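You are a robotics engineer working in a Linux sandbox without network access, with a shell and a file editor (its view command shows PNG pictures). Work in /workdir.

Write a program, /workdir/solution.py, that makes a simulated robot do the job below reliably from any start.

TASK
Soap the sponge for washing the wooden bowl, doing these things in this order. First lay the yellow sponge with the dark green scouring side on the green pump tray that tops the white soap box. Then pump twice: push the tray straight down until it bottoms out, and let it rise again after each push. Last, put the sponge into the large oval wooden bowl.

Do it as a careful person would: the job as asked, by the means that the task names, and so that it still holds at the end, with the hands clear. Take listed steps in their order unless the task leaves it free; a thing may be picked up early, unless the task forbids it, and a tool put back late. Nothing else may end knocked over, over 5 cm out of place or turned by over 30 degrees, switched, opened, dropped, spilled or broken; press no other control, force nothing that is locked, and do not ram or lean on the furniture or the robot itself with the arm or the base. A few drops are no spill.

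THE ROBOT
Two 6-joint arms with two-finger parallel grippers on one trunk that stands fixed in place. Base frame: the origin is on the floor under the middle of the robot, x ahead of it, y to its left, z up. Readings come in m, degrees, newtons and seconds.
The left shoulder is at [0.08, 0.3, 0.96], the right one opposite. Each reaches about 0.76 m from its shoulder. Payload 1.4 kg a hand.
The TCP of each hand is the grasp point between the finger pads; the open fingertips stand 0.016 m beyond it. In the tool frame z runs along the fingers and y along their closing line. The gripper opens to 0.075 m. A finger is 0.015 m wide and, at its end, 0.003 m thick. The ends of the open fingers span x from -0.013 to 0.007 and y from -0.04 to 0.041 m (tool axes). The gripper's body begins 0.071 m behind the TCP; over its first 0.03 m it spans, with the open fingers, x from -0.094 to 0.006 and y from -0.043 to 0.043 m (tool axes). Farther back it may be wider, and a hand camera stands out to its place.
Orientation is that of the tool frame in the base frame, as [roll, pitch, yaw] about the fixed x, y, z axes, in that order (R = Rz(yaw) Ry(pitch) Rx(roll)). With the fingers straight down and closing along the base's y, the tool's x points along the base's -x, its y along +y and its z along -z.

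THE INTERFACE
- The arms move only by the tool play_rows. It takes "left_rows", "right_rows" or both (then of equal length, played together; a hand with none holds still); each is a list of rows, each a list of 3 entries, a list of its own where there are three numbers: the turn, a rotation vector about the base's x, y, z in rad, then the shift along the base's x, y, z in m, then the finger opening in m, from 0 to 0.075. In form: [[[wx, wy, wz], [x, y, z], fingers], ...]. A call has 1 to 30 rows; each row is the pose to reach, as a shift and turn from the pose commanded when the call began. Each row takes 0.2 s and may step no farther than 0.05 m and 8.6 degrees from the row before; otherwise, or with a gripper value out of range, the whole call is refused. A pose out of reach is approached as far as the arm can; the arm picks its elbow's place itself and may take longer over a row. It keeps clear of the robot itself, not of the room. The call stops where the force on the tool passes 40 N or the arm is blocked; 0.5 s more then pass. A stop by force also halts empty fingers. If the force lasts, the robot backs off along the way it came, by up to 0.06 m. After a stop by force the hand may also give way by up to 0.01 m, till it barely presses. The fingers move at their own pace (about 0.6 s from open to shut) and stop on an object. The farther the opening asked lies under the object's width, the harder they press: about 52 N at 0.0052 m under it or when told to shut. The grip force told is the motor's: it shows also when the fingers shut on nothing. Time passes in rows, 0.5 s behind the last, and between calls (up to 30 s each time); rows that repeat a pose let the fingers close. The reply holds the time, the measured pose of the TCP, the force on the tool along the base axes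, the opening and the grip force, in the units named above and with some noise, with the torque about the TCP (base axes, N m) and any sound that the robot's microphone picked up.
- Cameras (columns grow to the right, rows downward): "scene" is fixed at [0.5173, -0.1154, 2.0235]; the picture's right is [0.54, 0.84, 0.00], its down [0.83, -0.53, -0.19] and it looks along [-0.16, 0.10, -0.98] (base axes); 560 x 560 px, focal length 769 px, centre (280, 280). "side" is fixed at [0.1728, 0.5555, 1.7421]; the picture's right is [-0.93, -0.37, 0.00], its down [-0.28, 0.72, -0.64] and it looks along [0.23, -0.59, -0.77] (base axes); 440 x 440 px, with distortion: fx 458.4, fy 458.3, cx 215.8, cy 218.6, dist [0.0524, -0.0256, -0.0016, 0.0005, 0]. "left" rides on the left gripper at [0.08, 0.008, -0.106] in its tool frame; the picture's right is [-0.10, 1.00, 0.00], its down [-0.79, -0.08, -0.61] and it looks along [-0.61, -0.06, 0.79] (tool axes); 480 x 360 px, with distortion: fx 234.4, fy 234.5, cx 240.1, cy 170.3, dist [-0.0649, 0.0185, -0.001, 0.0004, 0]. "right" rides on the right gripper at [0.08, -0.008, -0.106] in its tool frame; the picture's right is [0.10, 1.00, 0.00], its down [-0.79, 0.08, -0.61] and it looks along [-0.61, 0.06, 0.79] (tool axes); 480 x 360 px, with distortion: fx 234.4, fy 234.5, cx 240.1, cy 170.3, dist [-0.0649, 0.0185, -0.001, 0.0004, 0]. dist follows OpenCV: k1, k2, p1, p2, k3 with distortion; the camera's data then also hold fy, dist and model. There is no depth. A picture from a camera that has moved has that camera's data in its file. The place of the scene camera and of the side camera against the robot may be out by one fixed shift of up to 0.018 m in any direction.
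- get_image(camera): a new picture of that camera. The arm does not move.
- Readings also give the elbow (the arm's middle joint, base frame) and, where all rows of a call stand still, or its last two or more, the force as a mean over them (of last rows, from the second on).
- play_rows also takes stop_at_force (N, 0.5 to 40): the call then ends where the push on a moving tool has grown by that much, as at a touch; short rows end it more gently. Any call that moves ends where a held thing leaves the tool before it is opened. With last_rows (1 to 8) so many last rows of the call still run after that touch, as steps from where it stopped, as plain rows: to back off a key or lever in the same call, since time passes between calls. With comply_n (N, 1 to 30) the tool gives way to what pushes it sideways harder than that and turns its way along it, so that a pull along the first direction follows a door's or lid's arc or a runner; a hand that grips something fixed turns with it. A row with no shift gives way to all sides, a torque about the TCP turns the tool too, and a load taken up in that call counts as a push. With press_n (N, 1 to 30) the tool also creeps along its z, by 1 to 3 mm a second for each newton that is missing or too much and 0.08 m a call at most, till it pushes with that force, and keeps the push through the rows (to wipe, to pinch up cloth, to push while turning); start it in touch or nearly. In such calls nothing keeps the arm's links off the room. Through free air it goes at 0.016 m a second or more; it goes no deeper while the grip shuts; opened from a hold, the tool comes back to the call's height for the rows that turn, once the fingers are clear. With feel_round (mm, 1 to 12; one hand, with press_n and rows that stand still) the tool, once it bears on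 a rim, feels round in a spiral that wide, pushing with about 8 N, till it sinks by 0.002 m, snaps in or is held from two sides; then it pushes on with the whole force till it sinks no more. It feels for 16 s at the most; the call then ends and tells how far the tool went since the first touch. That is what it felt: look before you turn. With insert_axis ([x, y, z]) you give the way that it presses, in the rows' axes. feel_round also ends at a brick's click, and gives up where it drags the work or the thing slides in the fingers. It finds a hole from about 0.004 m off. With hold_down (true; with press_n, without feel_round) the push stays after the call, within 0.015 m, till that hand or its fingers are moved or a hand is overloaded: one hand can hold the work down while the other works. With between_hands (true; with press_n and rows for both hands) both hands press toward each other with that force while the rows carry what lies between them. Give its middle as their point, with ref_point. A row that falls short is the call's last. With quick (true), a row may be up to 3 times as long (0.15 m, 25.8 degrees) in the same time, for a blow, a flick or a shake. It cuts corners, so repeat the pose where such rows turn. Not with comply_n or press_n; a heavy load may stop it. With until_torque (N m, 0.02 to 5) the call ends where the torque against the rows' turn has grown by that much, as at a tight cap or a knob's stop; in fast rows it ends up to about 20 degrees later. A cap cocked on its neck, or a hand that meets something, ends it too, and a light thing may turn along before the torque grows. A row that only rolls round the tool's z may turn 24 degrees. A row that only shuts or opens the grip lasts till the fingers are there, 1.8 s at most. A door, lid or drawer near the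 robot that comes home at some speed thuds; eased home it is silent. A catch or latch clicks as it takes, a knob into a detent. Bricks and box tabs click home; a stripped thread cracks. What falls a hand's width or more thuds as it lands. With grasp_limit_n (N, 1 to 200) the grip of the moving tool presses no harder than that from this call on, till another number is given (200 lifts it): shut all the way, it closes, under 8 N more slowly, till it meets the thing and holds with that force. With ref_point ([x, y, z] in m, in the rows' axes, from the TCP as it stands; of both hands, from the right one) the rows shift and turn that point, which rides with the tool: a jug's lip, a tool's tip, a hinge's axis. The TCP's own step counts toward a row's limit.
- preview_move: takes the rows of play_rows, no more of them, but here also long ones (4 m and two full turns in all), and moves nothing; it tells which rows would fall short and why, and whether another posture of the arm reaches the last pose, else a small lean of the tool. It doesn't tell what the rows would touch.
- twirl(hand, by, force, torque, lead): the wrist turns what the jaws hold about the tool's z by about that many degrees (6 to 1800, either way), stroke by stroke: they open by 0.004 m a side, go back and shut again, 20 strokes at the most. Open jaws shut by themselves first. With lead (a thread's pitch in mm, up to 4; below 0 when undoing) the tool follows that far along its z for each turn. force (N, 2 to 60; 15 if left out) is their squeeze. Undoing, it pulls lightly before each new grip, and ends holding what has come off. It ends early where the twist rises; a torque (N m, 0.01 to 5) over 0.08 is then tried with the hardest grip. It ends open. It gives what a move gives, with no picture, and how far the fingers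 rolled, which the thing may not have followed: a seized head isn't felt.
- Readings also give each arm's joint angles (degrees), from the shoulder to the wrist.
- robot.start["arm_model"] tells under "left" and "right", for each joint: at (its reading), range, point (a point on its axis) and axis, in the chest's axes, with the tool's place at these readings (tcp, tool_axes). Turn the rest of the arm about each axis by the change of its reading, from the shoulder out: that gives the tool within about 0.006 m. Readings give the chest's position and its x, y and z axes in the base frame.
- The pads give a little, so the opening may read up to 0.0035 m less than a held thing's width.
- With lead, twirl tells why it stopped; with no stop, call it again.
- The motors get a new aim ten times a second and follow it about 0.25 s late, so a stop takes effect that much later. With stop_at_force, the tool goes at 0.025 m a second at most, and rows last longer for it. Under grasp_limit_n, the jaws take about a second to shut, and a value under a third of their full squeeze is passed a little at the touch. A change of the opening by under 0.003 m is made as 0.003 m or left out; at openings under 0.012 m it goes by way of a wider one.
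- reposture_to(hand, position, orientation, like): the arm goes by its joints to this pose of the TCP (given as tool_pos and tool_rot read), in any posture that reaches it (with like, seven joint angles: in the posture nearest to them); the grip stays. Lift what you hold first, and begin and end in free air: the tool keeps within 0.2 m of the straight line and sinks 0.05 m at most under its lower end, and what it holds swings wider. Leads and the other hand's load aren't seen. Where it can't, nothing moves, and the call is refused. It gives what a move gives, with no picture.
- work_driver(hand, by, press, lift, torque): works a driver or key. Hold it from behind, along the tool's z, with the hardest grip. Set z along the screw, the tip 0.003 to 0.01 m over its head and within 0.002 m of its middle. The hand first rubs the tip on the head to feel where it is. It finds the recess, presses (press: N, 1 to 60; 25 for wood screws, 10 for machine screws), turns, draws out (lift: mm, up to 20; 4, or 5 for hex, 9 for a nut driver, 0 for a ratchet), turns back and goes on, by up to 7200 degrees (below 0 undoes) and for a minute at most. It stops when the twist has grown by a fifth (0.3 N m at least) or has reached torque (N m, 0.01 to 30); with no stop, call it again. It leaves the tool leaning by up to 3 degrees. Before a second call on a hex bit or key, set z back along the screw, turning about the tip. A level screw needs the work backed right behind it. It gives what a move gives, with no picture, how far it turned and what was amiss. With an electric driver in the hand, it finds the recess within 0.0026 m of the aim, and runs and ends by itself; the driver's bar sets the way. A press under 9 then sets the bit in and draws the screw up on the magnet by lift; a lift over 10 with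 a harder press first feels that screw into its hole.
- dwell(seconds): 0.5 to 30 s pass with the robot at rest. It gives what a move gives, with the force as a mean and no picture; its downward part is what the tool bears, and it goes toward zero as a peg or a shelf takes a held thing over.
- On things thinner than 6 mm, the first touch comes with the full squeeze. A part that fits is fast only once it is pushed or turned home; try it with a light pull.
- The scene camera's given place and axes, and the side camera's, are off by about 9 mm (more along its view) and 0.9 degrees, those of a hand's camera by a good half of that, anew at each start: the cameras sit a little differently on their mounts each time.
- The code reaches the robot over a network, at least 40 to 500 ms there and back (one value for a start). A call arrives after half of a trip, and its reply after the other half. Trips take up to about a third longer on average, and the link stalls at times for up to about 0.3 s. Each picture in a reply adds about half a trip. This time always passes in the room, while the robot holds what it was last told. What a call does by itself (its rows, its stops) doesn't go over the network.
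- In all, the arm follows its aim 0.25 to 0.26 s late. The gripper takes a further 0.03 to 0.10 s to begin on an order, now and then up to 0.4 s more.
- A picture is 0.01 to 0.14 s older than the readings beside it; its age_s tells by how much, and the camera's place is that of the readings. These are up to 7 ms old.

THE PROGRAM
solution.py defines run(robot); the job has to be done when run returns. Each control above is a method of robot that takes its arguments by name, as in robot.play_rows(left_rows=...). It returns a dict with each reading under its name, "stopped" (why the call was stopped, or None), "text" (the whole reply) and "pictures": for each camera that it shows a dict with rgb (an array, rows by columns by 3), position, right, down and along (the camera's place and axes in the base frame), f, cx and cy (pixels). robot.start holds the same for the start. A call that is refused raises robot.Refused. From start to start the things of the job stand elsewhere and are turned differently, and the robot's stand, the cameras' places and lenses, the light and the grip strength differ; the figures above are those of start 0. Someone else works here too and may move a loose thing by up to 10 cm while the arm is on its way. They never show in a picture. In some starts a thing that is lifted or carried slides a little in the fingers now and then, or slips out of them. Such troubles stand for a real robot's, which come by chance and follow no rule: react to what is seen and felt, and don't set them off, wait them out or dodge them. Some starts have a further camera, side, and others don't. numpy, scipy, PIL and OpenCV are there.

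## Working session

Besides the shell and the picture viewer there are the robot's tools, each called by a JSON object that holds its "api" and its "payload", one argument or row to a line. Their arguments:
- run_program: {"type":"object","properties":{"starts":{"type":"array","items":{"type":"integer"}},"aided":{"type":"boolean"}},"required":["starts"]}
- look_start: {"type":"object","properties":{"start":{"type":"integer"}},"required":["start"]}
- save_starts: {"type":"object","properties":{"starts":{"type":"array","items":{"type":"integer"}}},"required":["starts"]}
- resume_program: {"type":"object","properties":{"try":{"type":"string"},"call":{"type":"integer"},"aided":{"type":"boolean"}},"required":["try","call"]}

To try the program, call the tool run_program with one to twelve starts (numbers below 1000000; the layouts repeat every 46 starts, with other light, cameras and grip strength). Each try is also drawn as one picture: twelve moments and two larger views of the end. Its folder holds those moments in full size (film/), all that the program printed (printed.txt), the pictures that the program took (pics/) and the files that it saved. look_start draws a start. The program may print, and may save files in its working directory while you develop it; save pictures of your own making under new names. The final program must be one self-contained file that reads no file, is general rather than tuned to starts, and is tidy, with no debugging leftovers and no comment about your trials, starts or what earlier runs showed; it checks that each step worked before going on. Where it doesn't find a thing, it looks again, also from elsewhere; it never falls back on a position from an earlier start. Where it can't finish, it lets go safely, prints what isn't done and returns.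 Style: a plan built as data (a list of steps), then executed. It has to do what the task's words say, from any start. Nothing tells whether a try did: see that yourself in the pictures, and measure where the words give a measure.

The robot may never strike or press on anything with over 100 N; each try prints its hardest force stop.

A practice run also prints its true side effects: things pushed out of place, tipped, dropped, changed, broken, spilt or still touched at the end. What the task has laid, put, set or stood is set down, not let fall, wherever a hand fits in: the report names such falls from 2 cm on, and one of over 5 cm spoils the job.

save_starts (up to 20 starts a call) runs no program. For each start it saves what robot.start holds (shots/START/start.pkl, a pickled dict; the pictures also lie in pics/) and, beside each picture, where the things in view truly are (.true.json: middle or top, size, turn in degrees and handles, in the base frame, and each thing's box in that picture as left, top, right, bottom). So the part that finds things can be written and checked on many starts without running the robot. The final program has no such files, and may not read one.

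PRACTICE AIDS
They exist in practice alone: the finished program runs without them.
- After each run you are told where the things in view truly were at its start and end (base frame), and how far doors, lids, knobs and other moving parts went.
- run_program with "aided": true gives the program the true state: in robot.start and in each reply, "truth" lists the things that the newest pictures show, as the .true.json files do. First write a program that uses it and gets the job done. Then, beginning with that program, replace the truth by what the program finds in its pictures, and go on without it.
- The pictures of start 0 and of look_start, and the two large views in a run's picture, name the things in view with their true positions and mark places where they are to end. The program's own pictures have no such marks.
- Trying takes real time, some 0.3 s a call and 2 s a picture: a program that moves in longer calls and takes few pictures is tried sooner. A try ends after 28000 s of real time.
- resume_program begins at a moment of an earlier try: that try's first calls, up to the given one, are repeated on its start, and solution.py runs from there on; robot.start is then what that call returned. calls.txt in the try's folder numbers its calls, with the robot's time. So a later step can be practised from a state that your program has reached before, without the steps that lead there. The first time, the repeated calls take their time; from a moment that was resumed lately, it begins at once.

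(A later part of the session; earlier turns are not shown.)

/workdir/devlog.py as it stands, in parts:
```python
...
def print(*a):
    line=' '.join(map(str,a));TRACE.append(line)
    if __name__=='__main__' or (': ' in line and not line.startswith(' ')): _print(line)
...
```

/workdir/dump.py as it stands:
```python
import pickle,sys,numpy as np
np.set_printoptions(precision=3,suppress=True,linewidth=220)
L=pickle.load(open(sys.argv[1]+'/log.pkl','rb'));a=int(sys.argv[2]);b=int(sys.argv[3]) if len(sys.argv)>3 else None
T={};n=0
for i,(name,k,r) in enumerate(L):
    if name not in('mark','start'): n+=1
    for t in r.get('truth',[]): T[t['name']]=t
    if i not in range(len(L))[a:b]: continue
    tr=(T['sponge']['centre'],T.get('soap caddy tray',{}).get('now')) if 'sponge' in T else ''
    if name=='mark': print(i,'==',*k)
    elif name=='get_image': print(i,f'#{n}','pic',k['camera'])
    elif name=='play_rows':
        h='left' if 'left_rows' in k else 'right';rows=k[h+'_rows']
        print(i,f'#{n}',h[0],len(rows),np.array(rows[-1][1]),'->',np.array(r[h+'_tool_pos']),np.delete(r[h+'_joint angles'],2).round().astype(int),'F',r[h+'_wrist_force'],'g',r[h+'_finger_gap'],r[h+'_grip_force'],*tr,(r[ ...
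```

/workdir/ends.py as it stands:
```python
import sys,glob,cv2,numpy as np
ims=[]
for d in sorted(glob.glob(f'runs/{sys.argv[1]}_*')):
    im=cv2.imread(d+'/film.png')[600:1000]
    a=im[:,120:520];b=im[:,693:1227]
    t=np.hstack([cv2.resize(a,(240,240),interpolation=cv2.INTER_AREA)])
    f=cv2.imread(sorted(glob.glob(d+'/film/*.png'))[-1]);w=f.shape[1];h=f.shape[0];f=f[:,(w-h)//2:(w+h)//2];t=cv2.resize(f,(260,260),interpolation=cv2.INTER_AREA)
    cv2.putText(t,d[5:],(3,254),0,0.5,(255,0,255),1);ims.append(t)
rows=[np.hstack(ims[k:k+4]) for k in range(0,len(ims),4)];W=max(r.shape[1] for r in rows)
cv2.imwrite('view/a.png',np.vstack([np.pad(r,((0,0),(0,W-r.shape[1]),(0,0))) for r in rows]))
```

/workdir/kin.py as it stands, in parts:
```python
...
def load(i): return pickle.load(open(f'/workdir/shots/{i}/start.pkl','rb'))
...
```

```bash
cd /workdir && cat runs/042_start244/trace.txt | cut -c1-220; echo; tail -25 runs/042_start238/trace.txt | cut -c1-220
```

```text
== 1 #0 find the sponge, the soap box and the bowl
  9 saw box 0.85/0.75/0.69/0.67 d[ 1 -9  0] 0° bowl 0.86/0.75/0.71/0.61 d[-1 -8 -1] -1° sponge 0.93/0.89/0.89/0.75 d[ 1 -8  1] -0°
== 11 #8 lay the sponge on the tray
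fetch left 2.0 40.0 0.0 relay right 9.1
  15 saw sponge 0.79 d[-10 -14   0] -0° mis z11 [-2  0  0]
  off [ 4.  1. 26.] 4.0
  19 saw sponge 0.93 d[ -9 -14   0] -0° mis z11 [-2  0  0]
  off [1. 1. 1.] 1.0
  24 glance sponge 0.98 [-1  0  1]
  lateral -1.0
  27 before g0.1 off [-0.7  0.8  2. ] [ 0.467 -0.037  0.926]
  28 before g7.3 off [-1.1  0.2  0.9] [ 0.468 -0.038  0.927]
  30 gripped l g13.9 34mm true-believed [11 13  0] top 17 at [ 0.467 -0.037  0.933]
  32 lifted l g14.8 34mm true-believed [11 13  0] top 17 at [ 0.467 -0.037  0.962]
seat 0 0.0 0.0
  34 vantage l g14.6 34mm true-believed [6 9 4] top 18 at [0.456 0.178 1.006]
  35 saw box 0.80 d[-4 -8  0] 0° mis z8 [-3 -2  0]
seat 0 0.0 0.0
  39 glance box 0.00 [0 0 0]
seat 0 0.0 0.0
  44 vantage l g15.0 34mm true-believed [ 8 12  1] top 17 at [0.453 0.182 1.017]
  45 saw box 0.83 d[ -5 -11   0] 0° mis z8 [-3 -2  0]
seat 0 0.0 0.0
  50 release l g14.7 34mm true-believed [ 7  9 -1] top 18 at [0.544 0.135 0.975]
  52 glance sponge 0.97 [-2 -2  5]
  leg 0: out 4 side 0.4
  leg 8: out 12 side -0.4
  56 glance sponge 0.97 [-3 -4  4]
  leg 16: out 12 side 0.7
  leg 24: out 18 side -0.4
  leg 33: out 36 side 0.8
  leg 45: out 48 side -0.3
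  leg 60: out 61 side -10.6
  caught 0
  64 saw sponge 0.73 d[-10 -20   3] -1° mis z24 [-2 -2  0]
  69 glance sponge 0.96 [0 0 9]
  leg 0: out -0 side 0.9
  leg 8: out 12 side 0.3
  73 glance sponge 0.94 [-3 -1 11]
  leg 16: out 20 side 1.4
  leg 24: out 24 side 0.7
  leg 33: out 32 side -0.9
  leg 45: out 45 side -0.6
  leg 60: out 62 side -11.5
  caught 0
  81 saw sponge 0.61 d[ -9 -26   3] 0° mis z24 [ 1 -2  0]
  86 glance sponge 0.95 [ 1 -1  9]
  leg 0: out 1 side 0.1
  leg 8: out 11 side -0.9
  90 glance sponge 0.95 [-3 -2 10]
  leg 16: out 18 side 1.8
  leg 24: out 23 side -0.3
  leg 33: out 28 side 0.2
  leg 45: out 49 side -0.6
  leg 60: out 63 side -7.0
  97 saw sponge 0.61 d[ -7 -25   3] 1° mis z23 [ 1 -1  0]
== 99 #80 pump the first time
  102 saw sponge 0.64 d[ 2 -7  1] 0° mis z12 [-2 -2  0]
  push left tilt 25: 14.9 mm 1.9 N 0.008
  push left tilt 25: 16.6 mm 2.0 N 0.008
  push left tilt 25: 20.9 mm 3.4 N 0.008
  push left tilt 25: 24.0 mm 5.3 N 0.008
  push left tilt 25: 28.0 mm 9.9 N 0.008
  114 saw sponge 0.76 d[ 3 -9  2] -1° mis z14 [ 0 -1 -1] S
== 116 #94 pump the second time
  118 saw sponge 0.73 d[  5 -10   1] -1° mis z12 [ 0  0 -1] S
  push left tilt 25: 20.9 mm 5.1 N 0.008
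  push left tilt 25: 23.5 mm 6.8 N 0.008
  push left tilt 25: 25.3 mm 5.5 N 0.008
  push left tilt 25: 28.4 mm 8.1 N 0.008
  130 saw sponge 0.76 d[ 3 -8  2] -1° mis z14 [ 0 -1  0] S
== 132 #107 put the sponge into the bowl
fetch right 15.4 60.0 -0.013 relay left 23.7
  137 saw sponge 0.96 d[  2 -10  -1] -2° mis z1 [-2  2 -1] S
  off [ 1. 10.  2.] 2.0
  143 saw sponge 1.00 d[ 2 -9 -1] -2° mis z1 [-2  1  0] S
  off [1. 1. 1.] 1.0
  150 glance sponge 0.72 [ 7  1 -5]
  lateral -0.8
  153 before g0.0 off [ 2.  -0.9 -0.5] [0.539 0.142 0.973]
  154 before g5.6 off [0.5 0.4 1.3] [0.54  0.142 0.972]
  156 gripped r g7.8 32mm true-believed [ 0  9 -5] top 20 at [0.54  0.142 0.978]
  158 lifted r g7.5 32mm true-believed [ 0  9 -5] top 20 at [0.54  0.142 1.009]
  160 vantage r g7.8 32mm true-believed [ 2  7 -5] top 31 at [ 0.506 -0.176  1.108]
  163 saw bowl 0.60/0.57/0.26 d[-5 -5  0] 0° mis z6 [-1  4 -2] S
bowl [7.7] drop 5 [16. 54. 36. 48. 12. 49.] [ 0.665 -0.124  0.958] [-0.31   0.428  0.849]
  167 saw bowl 0.60/0.45 d[-11   4   0] 0° S
  172 saw bowl 0.53/0.45 d[-9  4  0] 1° S
  177 saw bowl 0.52/0.44 d[-10   4   0] 1° S
  179 release r g8.2 32mm true-believed [ 2 -2 -1] top 36 at [ 0.665 -0.128  0.959]
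  left [-0.039 -0.011  0.057] 0.0318 0.2
  in bowl right 86.9
== 189 #156 take the hands clear
Done: the sponge is soaped and lies in the bowl.

  push right tilt 45: 29.0 mm 8.0 N 0.008
  98 saw sponge 0.81 d[0 1 1] -0° mis z10 [ 0 -1 -1] S
== 100 #81 put the sponge into the bowl
fetch right 16.7 50.0 -0.0 relay right 22.6
  103 saw sponge 0.81 d[ 0 -2  1] -0° mis z10 [0 0 0] S
  off [ 8.  1. 26.] 1.0
  109 saw sponge 1.00 d[-2 -1  1] -0° mis z9 [ 0 -1  0] S
  off [1. 2. 4.] 1.0
  114 glance sponge 0.85 [1 1 0]
  lateral 0.9
  119 before g0.0 off [-0.6 -0.8  0.1] [0.541 0.066 0.973]
  120 before g5.3 off [-0.8 -0.3  0.4] [0.541 0.066 0.972]
  122 gripped r g8.3 34mm true-believed [ 4  0 -5] top 20 at [0.541 0.066 0.982]
  124 lifted r g7.8 34mm true-believed [ 4  1 -4] top 20 at [0.54  0.066 1.017]
  127 vantage r g9.1 34mm true-believed [ 2  4 -3] top 27 at [ 0.508 -0.139  1.12 ]
  130 saw bowl 0.74/0.68/0.41 d[ 2 -8  0] 1° mis z11 [ 2 -1  0] S
bowl [10.3] drop 11 [ 9. 57. 35. 38.  3. 32.] [ 0.701 -0.181  0.964] [-0.068  0.357  0.932]
  136 saw bowl 0.67/0.24 d[  8 -14   0] 2° S
  140 saw bowl 0.62 d[ 4 -9  0] 2° S
  145 saw bowl 0.60 d[ 1 -9  0] -1° S
  147 release r g8.4 34mm true-believed [ 1  4 -2] top 27 at [ 0.703 -0.178  0.964]
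  left [-0.039 -0.012  0.057] 0.0316 0.1
  in bowl right 85.1
== 156 #129 take the hands clear
Done: the sponge is soaped and lies in the bowl.
```

```bash
cd /workdir && python ends.py 041 && ls runs | tail -20
```

```text
039_start234
039_start235
040_start110
040_start201
040_start208
040_start224
041_start236
041_start237
041_start238
041_start239
041_start240
041_start241
041_start242
041_start243
041_start244
041_start245
041_start270
041_start294
042_start238
042_start244
```

```bash
cd /workdir && cp view/a.png view/ends041.png; cat show.py | head -40; python dump.py runs/042_start244 48 100 | cut -c1-230
```

```text
import pickle,sys,numpy as np,cv2
# show.py ncols run:idx,idx ...   (idx of a get_image; draws the fit that follows it)
n=int(sys.argv[1]);ims=[];H=300
for a in sys.argv[2:]:
    d,ix=a.split(':');L=pickle.load(open(f'runs/{d}/log.pkl','rb'))
    for i in map(int,ix.split(',')):
        while L[i][0]!='get_image': i+=1
        c=L[i][1]['camera'];im=np.array(L[i][2]['pictures'][c]['rgb'],np.uint8)[:,:,::-1].copy()
        j=i
        while j<len(L) and L[j][0]=='get_image': j+=1
        if j<len(L) and L[j][0]=='saw':
            for th,g in L[j][1].items():
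                if th=='mis': continue
                for cam,m,p in g:
                    if cam==c: cv2.polylines(im,[p.round().astype(np.int32)],True,(255,0,255),1)
        im=cv2.resize(im,(int(im.shape[1]*H/im.shape[0]),H),interpolation=cv2.INTER_AREA);cv2.putText(im,f'{d} {i}',(3,H-6),0,0.5,(255,0,255),1);ims.append(im)
rows=[np.hstack(ims[k:k+n]) for k in range(0,len(ims),n)];W=max(r.shape[1] for r in rows)
cv2.imwrite('view/a.png',np.vstack([np.pad(r,((0,0),(0,W-r.shape[1]),(0,0))) for r in rows]))
48 #46 l 3 [ 0.004  0.003 -0.009] -> [0.529 0.118 1.02 ] [ 37  43  52  76 129 -99] F [-5.0, 2.8, -2.2] g 0.0337 14.8 [0.535, 0.126, 1.008] -0.0 
49 #47 l 5 [ 0.009  0.009 -0.024] -> [0.538 0.127 0.988] [  36   43   59   69  129 -101] F [5.0, -5.4, 0.1] g 0.0337 14.7 [0.544, 0.135, 0.975] -0.0 
50 #48 pic left
51 #49 l 5 [0. 0. 0.] -> [0.539 0.128 0.988] [  35   43   59   69  128 -101] F [1.6, -1.8, -0.7] g 0.0751 0.0 [0.545, 0.135, 0.973] -0.0 
52 #50 pic left
54 #52 l 1 [ 0.002 -0.002  0.   ] -> [0.541 0.127 0.992] [  35   43   58   69  128 -101] F [-5.1, 3.9, -1.5] g 0.0751 0.2 [0.545, 0.135, 0.973] -0.0 
55 #53 l 2 [-0.002 -0.003  0.003] -> [0.539 0.124 1.   ] [  36   44   55   72  128 -101] F [3.4, -3.1, 2.4] g 0.0751 0.1 [0.545, 0.135, 0.973] -0.0 
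56 #54 pic left
58 #56 l 2 [-0.002 -0.003  0.003] -> [0.539 0.123 1.   ] [  36   45   52   74  128 -100] F [-5.2, 5.0, -1.3] g 0.0751 0.0 [0.545, 0.135, 0.973] -0.0 
59 #57 l 3 [-0.003 -0.004  0.011] -> [0.535 0.118 1.004] [  37   46   51   76  129 -100] F [0.3, 0.9, -0.7] g 0.0751 0.1 [0.545, 0.135, 0.973] -0.0 
60 #58 l 4 [-0.002 -0.001  0.015] -> [0.532 0.116 1.021] [ 37  45  47  79 129 -98] F [-8.7, 9.4, -4.2] g 0.0751 0.0 [0.545, 0.135, 0.973] -0.0 
61 #59 l 3 [-0.002 -0.003  0.008] -> [0.531 0.114 1.034] [ 37  46  43  82 129 -99] F [-7.1, 7.4, -4.4] g 0.0751 0.2 [0.545, 0.135, 0.973] -0.0 
62 #60 l 4 [-0.006 -0.004  0.01 ] -> [0.535 0.102 1.045] [ 38  48  37  84 129 -98] F [0.7, 0.0, -1.3] g 0.0751 0.0 [0.545, 0.135, 0.973] -0.0 
63 #61 pic left
64 #62 pic left
66 #64 l 8 [ 0.004  0.026 -0.057] -> [0.529 0.131 0.982] [  36   44   58   73  129 -101] F [-1.6, -0.7, -0.8] g 0.0751 0.2 [0.543, 0.141, 0.972] 0.0013 
67 #65 l 3 [ 0.009 -0.003  0.006] -> [0.539 0.13  0.984] [  35   44   58   69  129 -101] F [3.0, -3.3, -0.9] g 0.0751 0.0 [0.543, 0.141, 0.973] -0.0 
68 #66 l 1 [-0.001 -0.002  0.004] -> [0.539 0.13  0.988] [  35   43   60   68  129 -101] F [8.6, -8.3, 2.1] g 0.0751 0.0 [0.543, 0.141, 0.973] -0.0 
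69 #67 pic left
71 #69 l 1 [ 0.001 -0.001  0.   ] -> [0.538 0.128 0.987] [  36   43   60   68  129 -101] F [-4.1, 5.1, -2.4] g 0.0751 0.1 [0.543, 0.141, 0.973] -0.0 
72 #70 l 3 [-0.    -0.002  0.008] -> [0.539 0.128 1.   ] [  35   43   57   70  129 -101] F [-2.0, 1.5, -0.9] g 0.0751 0.0 [0.543, 0.141, 0.973] -0.0 
73 #71 pic left
75 #73 l 2 [-0.003 -0.004  0.002] -> [0.537 0.126 1.008] [  36   43   54   73  129 -100] F [-4.7, 5.3, -2.5] g 0.0751 0.1 [0.543, 0.141, 0.973] -0.0 
76 #74 l 2 [-0.002 -0.004  0.002] -> [0.534 0.122 1.01 ] [  36   44   53   75  129 -100] F [-5.2, 5.1, -2.1] g 0.0751 0.0 [0.543, 0.141, 0.973] -0.0 
77 #75 l 3 [-0.002 -0.003  0.009] -> [0.532 0.118 1.017] [ 37  45  49  78 129 -99] F [-4.6, 6.4, -3.5] g 0.0751 0.0 [0.543, 0.141, 0.973] -0.0 
78 #76 l 4 [-0.003 -0.002  0.013] -> [0.529 0.115 1.03 ] [ 37  46  45  82 129 -98] F [-4.8, 5.1, -3.7] g 0.0751 0.1 [0.543, 0.141, 0.973] -0.0 
79 #77 l 4 [-0.004 -0.003  0.014] -> [0.534 0.105 1.047] [ 38  48  38  84 129 -98] F [-7.7, 9.2, -5.2] g 0.0751 0.1 [0.543, 0.141, 0.973] -0.0 
80 #78 pic left
81 #79 pic left
83 #81 l 8 [ 0.004  0.023 -0.059] -> [0.528 0.131 0.982] [  36   44   59   72  129 -100] F [-6.6, 5.2, -2.2] g 0.0751 0.1 [0.543, 0.142, 0.973] 0.0001 
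84 #82 l 3 [ 0.01  -0.003  0.006] -> [0.538 0.131 0.987] [  35   43   59   69  129 -101] F [-4.2, 3.3, -1.6] g 0.0751 0.1 [0.543, 0.142, 0.973] -0.0 
85 #83 l 1 [ 0.    -0.003  0.001] -> [0.54  0.128 0.987] [  35   43   59   68  129 -101] F [-1.1, 1.3, -1.0] g 0.0751 0.0 [0.543, 0.141, 0.973] -0.0 
86 #84 pic left
88 #86 l 1 [ 0.001 -0.001  0.   ] -> [0.54  0.128 0.988] [  35   43   58   68  129 -101] F [-3.5, 2.6, -1.9] g 0.0751 0.1 [0.543, 0.141, 0.974] -0.0 
89 #87 l 2 [-0.002 -0.002  0.006] -> [0.54  0.126 0.998] [  36   43   56   70  129 -101] F [3.1, -2.4, 0.5] g 0.0751 0.1 [0.544, 0.141, 0.973] -0.0 
90 #88 pic left
92 #90 l 2 [-0.003 -0.003  0.003] -> [0.536 0.125 1.003] [  36   44   54   74  129 -100] F [-7.7, 7.0, -3.6] g 0.0751 0.0 [0.544, 0.141, 0.973] -0.0 
93 #91 l 2 [-0.001 -0.004  0.005] -> [0.535 0.12  1.008] [ 36  45  51  76 129 -99] F [-5.1, 5.7, -1.7] g 0.0751 0.1 [0.543, 0.141, 0.973] -0.0 
94 #92 l 3 [-0.002 -0.002  0.009] -> [0.533 0.119 1.012] [ 37  45  50  77 129 -99] F [-7.2, 7.6, -3.5] g 0.0751 0.1 [0.542, 0.141, 0.973] -0.0 
95 #93 l 5 [-0.003 -0.004  0.017] -> [0.53  0.115 1.033] [ 37  46  43  82 129 -98] F [-0.3, 1.3, -0.1] g 0.0751 0.0 [0.542, 0.141, 0.973] -0.0 
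96 #94 l 3 [-0.004 -0.004  0.009] -> [0.532 0.108 1.046] [ 38  47  39  84 129 -98] F [-5.5, 6.9, -3.7] g 0.0751 0.0 [0.542, 0.141, 0.973] -0.0 
97 #95 pic left
99 == pump the first time
```

View /workdir/view/ends041.png

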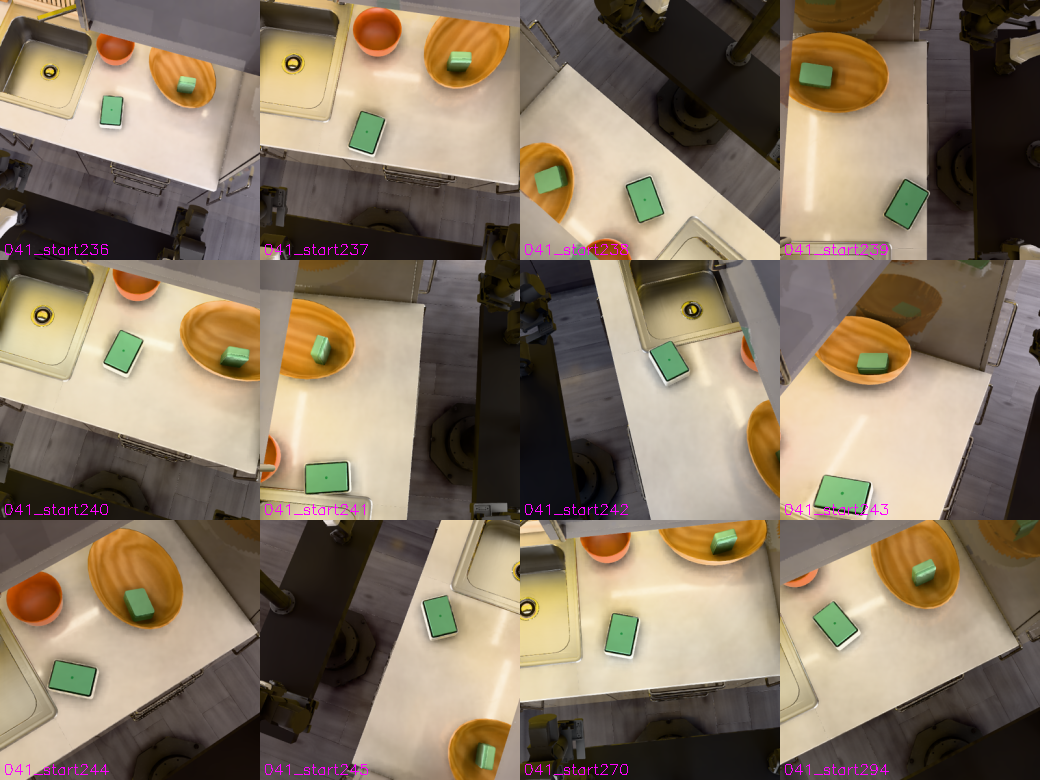

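```bash
cd /workdir && python show.py 3 042_start244:35,52,56,64,81,97 && cat k_see.py
```

```text
# ---------------------------------------------------------------- finding things
def slab(size, middle=0.0):
    """Points on a block with rounded edges."""
    around, up = grid(np.radians([0, 45, 90]), np.radians([0, 45, 90]))
    radii = np.array([0.005, 0.005, 0.002])
    outward = np.column_stack([np.cos(up) * np.cos(around), np.cos(up) * np.sin(around), np.sin(up)])
    corner = size / 2 - radii + radii * outward
    signs = np.column_stack(grid([-1, 1], [-1, 1], [-1, 1]))
    return np.unique((signs[:, None] * corner).reshape(-1, 3).round(6), axis=0) + middle * UP


def bowl_shell():
    ring, angle = grid(np.arange(len(BOWL_OUTSIDE[0])), np.radians(np.arange(0, 360, 10)))
    reach, height = np.array(BOWL_OUTSIDE)[:, ring]
    return np.column_stack([reach * BOWL[0] / 2 * np.cos(angle), reach * BOWL[1] / 2 * np.sin(angle), height])


SHAPES = {"pad": slab(SPONGE * [1, 1, 0.25], SPONGE[2] * 0.375), "sponge": slab(SPONGE),
          "tray": slab(TRAY, BOX[2] - TRAY[2] / 2), "bowl": bowl_shell()}
STANDING = np.array([0.08, 0.08, 0.002, 0.015, 0.015, 1.0])  # doubt in the place and turn of a thing at rest
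LYING, ON_EDGE = Pose(SPONGE[2] / 2 * UP, np.eye(3)), Pose(SPONGE[1] / 2 * UP, turn(0, np.pi / 2))
LEANING = [Pose(0.042 * UP, turn(1, np.radians(slope))) for slope in (-42, 42)]
ON_WORKTOP = Pose(WORKTOP * UP, np.eye(3))
ON_TRAY = [way.shifted(BOX * UP) for way in (LYING, ON_EDGE)]
SPONGE_STANCES = [ON_WORKTOP @ way for way in [LYING, ON_EDGE, *ON_TRAY, *LEANING]]
SHOWN_BY = {"sponge": ("pad", "sponge"), "box": ("tray",), "bowl": ("bowl",)}


def masks(view, shape, soaped):
    """Masks, by several thresholds, in one of which the shape should stand out. Soap turns the sponge pale green."""
    green = view.coloured(70, 175, 0.15, 0.08)
    red = view.rgb[..., 0] / view.white
    if shape == "bowl":
        woods = ((44, 0.6, 0.4), (42, 0.5, 0.5), (39, 0.42, 0.6), (39, 0.66, 0.55))
        return [view.coloured(26, *limits) for limits in woods]
    if shape == "tray":
        return [green & (red > level) for level in (0.17, 0.26, 0.34)]
    if soaped:
        pale = view.rgb[..., 0] / (view.rgb[..., 1] + 1e-3)
        levels = (0.45, 0.56, 0.6, 0.64, 0.68, 0.72) if shape == "sponge" else ()
        return [green & (pale > level) & (red > 0.17) for level in levels]
    pads = [green & (red < level) for level in (0.2, 0.28, 0.4, 0.6)]
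    if shape == "pad":
        return pads
    return [pad | view.coloured(40, 100, sat, 0.2) for pad, sat in zip(pads, (0.45, 0.55, 0.5, 0.45))]


def opened(mask, width):
    return cv2.morphologyEx(mask.astype(np.uint8), cv2.MORPH_OPEN, np.ones((width, width), np.uint8))


def blobs(view, shape, soaped, rest, near):
    """Patches of the shape's colour over the worktop that have about its size; a carried sponge does not part them."""
    found = []
    size = np.ptp(SHAPES[shape], axis=0)
    for mask in masks(view, shape, soaped):
        mask = opened(mask & ~view.carried, 3 if view.tool is None else 5)
        _, parts, stats, _ = cv2.connectedComponentsWithStats(mask, connectivity=4)
        joined = cv2.connectedComponents(mask | view.carried, connectivity=4)[1]
        patches = [parts == label for label in np.flatnonzero(stats[:, cv2.CC_STAT_AREA] > 60)[1:]]
        parted = [patch for patch in patches if joined[patch][0] in joined[view.carried][:1]]
        for blob in patches + [a | b for a, b in itertools.combinations(parted, 2)]:
            area = blob.sum()
            height = rest + SHAPES[shape][:, 2].mean()
            place = view.on_level(np.argwhere(blob).mean(0)[::-1], height, near and near.pos)[0]
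            share = area * (view.depth(place) / view.focal[0]) ** 2 / (size[0] * size[1])
            if (0.04 < share < 3 and 0.2 < place[0] < 1.1 and -0.7 < place[1] < 0.6
                    and (near is None or np.linalg.norm((place - near.pos)[:2]) < 0.2)
                    and all(np.sum(blob ^ other) > 0.04 * area for other, _ in found)):
                found.append((blob, place))
    return found


@dataclass
class Sighting:
    """An outline in one picture that may be a thing's."""
    view: View
    thing: str
    shape: str
    edge: np.ndarray
    pose: Pose = None
    skew: Pose = None
    merit: float = 0.0

    @property
    def silhouette(self):
        return self.view.silhouette((self.skew @ self.pose).carry(SHAPES[self.shape]))


def adjust(sightings, guesses, doubt=STANDING):
    """Poses of the things and skews of the views that best explain the outlines, and what is left unexplained."""
    views = list({id(s.view): s.view for s in sightings}.values())

    def unpack(x):
        x = x[len(sightings):].reshape(-1, 6)
        poses = {name: Pose(guesses[name].pos + step[:3], spin_of(step[3:]) @ guesses[name].rot)
                 for name, step in zip(guesses, x * doubt)}
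        return poses, {id(view): view.skew(error) for view, error in zip(views, x[len(guesses):])}

    def residuals(x, slack):
        poses, skews = unpack(x)
        parts = [x]
        for s, halo in zip(sightings, x):
            corners = s.view.project_flat((skews[id(s.view)] @ poses[s.thing]).carry(SHAPES[s.shape]))
            off = (outside_by(corners, s.edge) + 1.5 * halo) / (0.8 + 0.006 * np.ptp(s.edge, axis=0).max()) / slack
            parts.append(np.sign(off) * np.sqrt(np.log1p(off ** 2) * 60 / max(len(off), 60)))
        return np.concatenate(parts)

    x = np.zeros(len(sightings) + 6 * (len(guesses) + len(views)))
    for slack in (20, 5, 1):
        x = least_squares(residuals, x, args=(slack,), ftol=3e-3 if slack > 1 else 1e-3, xtol=1e-3, max_nfev=20).x
    return *unpack(x), np.sum(residuals(x, 1) ** 2)


def fit_outline(sighting, blob, hidden, guess):
    """The sighting with the pose that suits its outline best, and its merit (0 to 1) in explaining the blob."""
    view = sighting.view
    poses, skews, unexplained = adjust([sighting], {sighting.thing: guess})
    fitted = replace(sighting, pose=poses[sighting.thing], skew=skews[id(view)])
    corners = (fitted.skew @ fitted.pose).carry(SHAPES[sighting.shape])
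    whole = view.silhouette(corners)
    overlap = np.sum(blob & whole) / np.sum(blob | (whole & ~hidden))
    flat = view.project_flat(corners).astype(np.float32)
    share = min(np.sum(blob) / cv2.contourArea(flat[hull_order(flat)]), 1)
    fitted.merit = overlap ** 3 * share ** 0.5 * np.exp(-unexplained / 100)
    if sighting.shape == "bowl":
        fitted.merit *= min(np.median(view.val[blob]) / view.white / 0.75, 1) ** 3
    return fitted


def sighting_of(view, thing, shape, blob):
    """The part of a blob's outline that is the thing's own edge, and the pixels that may hide the rest."""
    hidden = view.hidden & ~blob
    if shape == "tray":
        hidden |= view.coloured(40, 100, 0.5, 0.3)
    if shape == "bowl" and view.tool is None:
        hidden |= view.ahead > view.ahead[blob].max() - 0.012
    return Sighting(view, thing, shape, view.outline(blob, hidden)), hidden


def first_guess(sighting, place, stance):
    """The stance at this place, turned so that it comes nearest to the outline."""
    def miss(guess):
        corners = sighting.view.project_flat(guess.carry(SHAPES[sighting.shape]))
        return np.abs(outside_by(corners, sighting.edge)).mean()

    return min((Pose(place * [1, 1, 0], turn(2, yaw)) @ stance for yaw in np.radians(np.arange(0, 180, 15))), key=miss)


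def sightings_in(view, thing, stances, soaped=False, near=None):
    """Every patch that may show the thing in one of the stances (poses over the origin), the most telling first."""
    found = []
    for stance, shape in itertools.product(stances, SHOWN_BY[thing]):
        if shape == "pad" and stance.rot[2, 2] < 0.5:
            continue
        for blob, place in blobs(view, shape, soaped, stance.pos[2], near):
            sighting, hidden = sighting_of(view, thing, shape, blob)
            if len(sighting.edge) < 25:
                continue
            for guess in [first_guess(sighting, place, stance)] + ([] if near is None else [near]):
                fitted = fit_outline(sighting, blob, hidden, guess)
                if near is not None:
                    moved, turned = np.linalg.norm((fitted.pose.pos - near.pos)[:2]), fitted.pose.yaw - near.yaw
                    fitted.merit *= (0.8 + 0.2 * np.exp(-(moved / 0.01) ** 2)) * (1 - 0.4 * np.sin(turned) ** 2)
                found.append(fitted)
    return sorted(found, key=lambda s: -s.merit)


def contrast(view, likeness, pixels, across):
    """How clearly each of these outline pixels parts a thing's colours from others; NaN where it cannot be seen."""
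    inside, outside = (view.sample(likeness, pixels + side * across) for side in (-1, 1))
    seen = view.frames(pixels) & (~view.hides(pixels + across) | ((inside > 0.3) & ~view.carried.any()))
    return np.where(seen, np.clip((inside - outside) / 0.15, -1, 1) * np.minimum(inside / 0.45, 1), np.nan)


NUDGES = np.column_stack(grid(*[np.arange(-0.012, 0.0121, 0.0015)] * 3))


def nudge(view, shape, soaped, pose):
    """The small shift that lays the shape's outline best on the picture, and how well it then covers its colours."""
    likeness = view.mint if soaped and shape == "sponge" else np.mean(masks(view, shape, False), 0, dtype=np.float32)
    rim, normal = view.rim(pose.carry(SHAPES[shape]), 200)
    across = normal * np.minimum(0.003 * view.focal[0] / np.maximum(view.depth(rim), 0.02), 15)[:, None]
    seen = np.isfinite(contrast(view, likeness, view.project(rim)[None], across)[0]) & (view.depth(rim) > 0.02)
    if seen.sum() < 12:
        return np.zeros(3), 0.0
    pixels = view.project(rim[seen] + NUDGES[:, None])
    fits = np.nan_to_num(contrast(view, likeness, pixels, across[seen]), nan=0.4).mean(1)
    weights = np.exp(fits / 0.03 - np.sum((NUDGES / 0.008) ** 2, 1))
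    shift = weights @ NUDGES / weights.sum()
    parts = cv2.connectedComponents(opened((likeness > 0.3) & ~view.hidden, 5))[1]

    def overlap(lengthwise):
        whole = view.silhouette(pose.shifted(shift + lengthwise * pose.rot[:, 0]).carry(SHAPES[shape])) & ~view.hidden
        blob = np.isin(parts, parts[whole]) & (parts > 0)
        return np.sum(blob & whole) / max(np.sum(blob | whole), 1)

    shows_an_end = overlap(0) > max(overlap(-0.04), overlap(0.04)) + 0.05
    return shift, overlap(0) * shows_an_end


def soaped_sponge_near(view, guess):
    """Thresholds hardly part the soaped sponge from the tray, so its outline is tried out round a guessed pose."""
    rng = np.random.default_rng(0)
    best = guess[None]
    for scale, reach, count in ((1.0, 4.5, 30000), (0.4, 3.5, 6000), (0.2, 2.5, 4000), (0.1, 2.5, 3000)):
        steps = rng.normal(0, scale, (count, 6)) * [0.012, 0.012, 0.01, 0.04, 0.04, 0.09]
        parents = best[np.arange(count) % len(best.pos)]
        trials = Pose(parents.pos + steps[:, :3], spin_of(steps[:, 3:]) @ parents.rot)
        rim, normal = view.rim(best[0].carry(SHAPES["sponge"]), 60)
        pixels = view.project(trials.carry(best[0].local(rim)))
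        fits = np.nan_to_num(contrast(view, view.mint, pixels, reach * normal), nan=0.5).mean(1)
        best = trials[np.argsort(-fits)[:30]]
    blob = view.silhouette(best[0].carry(SHAPES["sponge"]))
    if fits.max() < 0.8 or blob.sum() < 500:
        return []
    hidden = view.hidden & (view.mint < 0.3)
    sighting = Sighting(view, "sponge", "sponge", view.outline(blob, hidden))
    if len(sighting.edge) <= 25:
        return []
    start = Pose(np.append(best.pos[0, :2], guess.pos[2]), turn(2, best[0].yaw - guess.yaw) @ guess.rot)
    return [replace(fit_outline(sighting, blob, hidden, start), merit=fits.max() ** 4)]


def soaped_sightings_in(view, stances, near):
    if near is None:
        return sightings_in(view, "sponge", stances, True)
    found = soaped_sponge_near(view, near)
    if not found:
        for rough in sightings_in(view, "sponge", stances, True, near)[:1]:
            found = soaped_sponge_near(view, rough.pose)
    return found


def alike(pose, other):
    """Whether two poses have about the same slant."""
    return abs(pose.rot[:, 2] @ other.rot[:, 2]) > 0.85


def agreeing(sightings):
    """Of one thing's sightings, the set from different views that tells the most about one place."""
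    def backing(anchor):
        best = {}
        for s in sightings:
            rays = np.array([anchor.pose.pos, (s.skew @ s.pose).pos]) - s.view.pos
            lengths = np.linalg.norm(rays, axis=1)
            apart = np.linalg.norm(rays[0] / lengths[0] - rays[1] / lengths[1])
            if (apart < 2.5 * s.view.doubt[3] + 0.05 / lengths[1] and abs(np.sin(s.pose.yaw - anchor.pose.yaw)) < 0.5
                    and abs(s.pose.pos[2] - anchor.pose.pos[2]) < 0.008 and alike(s.pose, anchor.pose)):
                best.setdefault(id(s.view), s)
        return [anchor] + [s for key, s in best.items() if key != id(anchor.view)]

    def weight(group):
        """Far to the right, a patch may well be a reflection."""
        mirrored = np.exp(-(max(-group[0].pose.pos[1] - 0.36, 0) / 0.1) ** 2)
        return sum(s.merit ** 2 for s in group) * mirrored * (1.0 if group[0].view.tool is None else 0.8)

    sightings = sorted((s for s in sightings if s.merit > 0.2), key=lambda s: -s.merit)
    return max(map(backing, sightings), key=weight, default=[])


def front_edge(view, behind):
    """Where the bright worktop ends towards the robot, searched for from a line that is known to lie on it."""
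    x = np.arange(behind + 0.03, 0.2, -0.005)
    points = np.column_stack(grid(x, np.linspace(-0.25, 0.15, 21), WORKTOP)).reshape(len(x), -1, 3)
    pixels = view.project(points)
    seen = view.frames(pixels) & ~view.hides(pixels)
    light = view.sample(view.val, pixels)
    bright = seen & (light > 0.6 * np.percentile(light[:6], 70))
    dark = np.sum(seen & ~bright, 1) > np.maximum(2 * bright.sum(1), 4)
    return x[dark.argmax()] if dark.any() else np.nan
```

View /workdir/view/a.png

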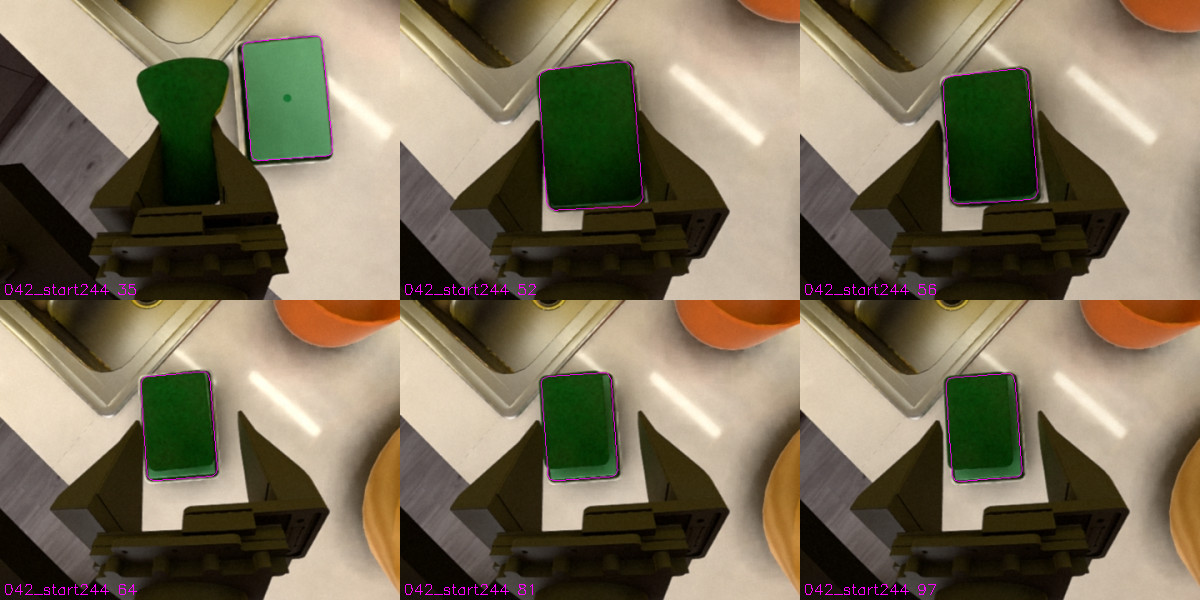

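```bash
cd /workdir && cat > nearrep.py <<'E'
import glob,pickle,re,sys,numpy as np
rows=[]
for d in sorted(glob.glob('runs/*')):
    try: tr=open(d+'/trace.txt').read().split('\n')
    except Exception: continue
    if not any(l.startswith('  leg') for l in tr): continue
    L=None
    last=None
    for k,l in enumerate(tr):
        m=re.search(r' mis z(-?\d+)',l)
        if ' release ' in l: base=last;att=0
        if l.startswith('  leg 60'):
            c=None;z=None;idx=None
            for l2 in tr[k+1:k+3]:
                if l2.startswith('  caught'): c=int(l2.split()[1])
                m2=re.search(r'^\s+(\d+) saw sponge (\S+).* mis z(-?\d+)',l2)
                if m2: z=int(m2[3]);idx=int(m2[1]);mer=m2[2]
            att+=1
            if (c or 0)>60 or z is None or z-base>=10:
                if L is None: L=pickle.load(open(d+'/log.pkl','rb'))
                if idx is None:
                    idx=[int(x.split()[0]) for x in tr[:k] if ' glance ' in x][-1]+7;mer=''
                t=None;i=min(idx,len(L)-1)
                while i>=0 and t is None:
                    t=next((t for t in L[i][2].get('truth',[]) if t['name']=='sponge'),None) if isinstance(L[i][2],dict) else None;i-=1
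                print(d[5:],'att',att,'idx',idx,'caught',c,'dz',None if z is None else z-base,mer,'true z',t and (t['centre'][2],t['top_z']),l)
            rows.append(1)
        if m: last=int(m[1])
print(len(rows))
E
python nearrep.py
```

```text
034_start89 att 1 idx 64 caught 0 dz 10 0.72 true z (0.973, 0.989)   leg 60: out 61 side -7.5
035_start102 att 1 idx 56 caught 0 dz 12 0.39 true z (0.973, 0.989)   leg 60: out 70 side 3.2
036_start108 att 1 idx 57 caught 0 dz None  true z (0.973, 0.989)   leg 60: out 56 side 0.6
042_start244 att 1 idx 64 caught 0 dz 16 0.73 true z (0.973, 0.989)   leg 60: out 61 side -10.6
042_start244 att 2 idx 81 caught 0 dz 16 0.61 true z (0.973, 0.989)   leg 60: out 62 side -11.5
042_start244 att 3 idx 97 caught None dz 15 0.61 true z (0.973, 0.989)   leg 60: out 63 side -7.0
64
```

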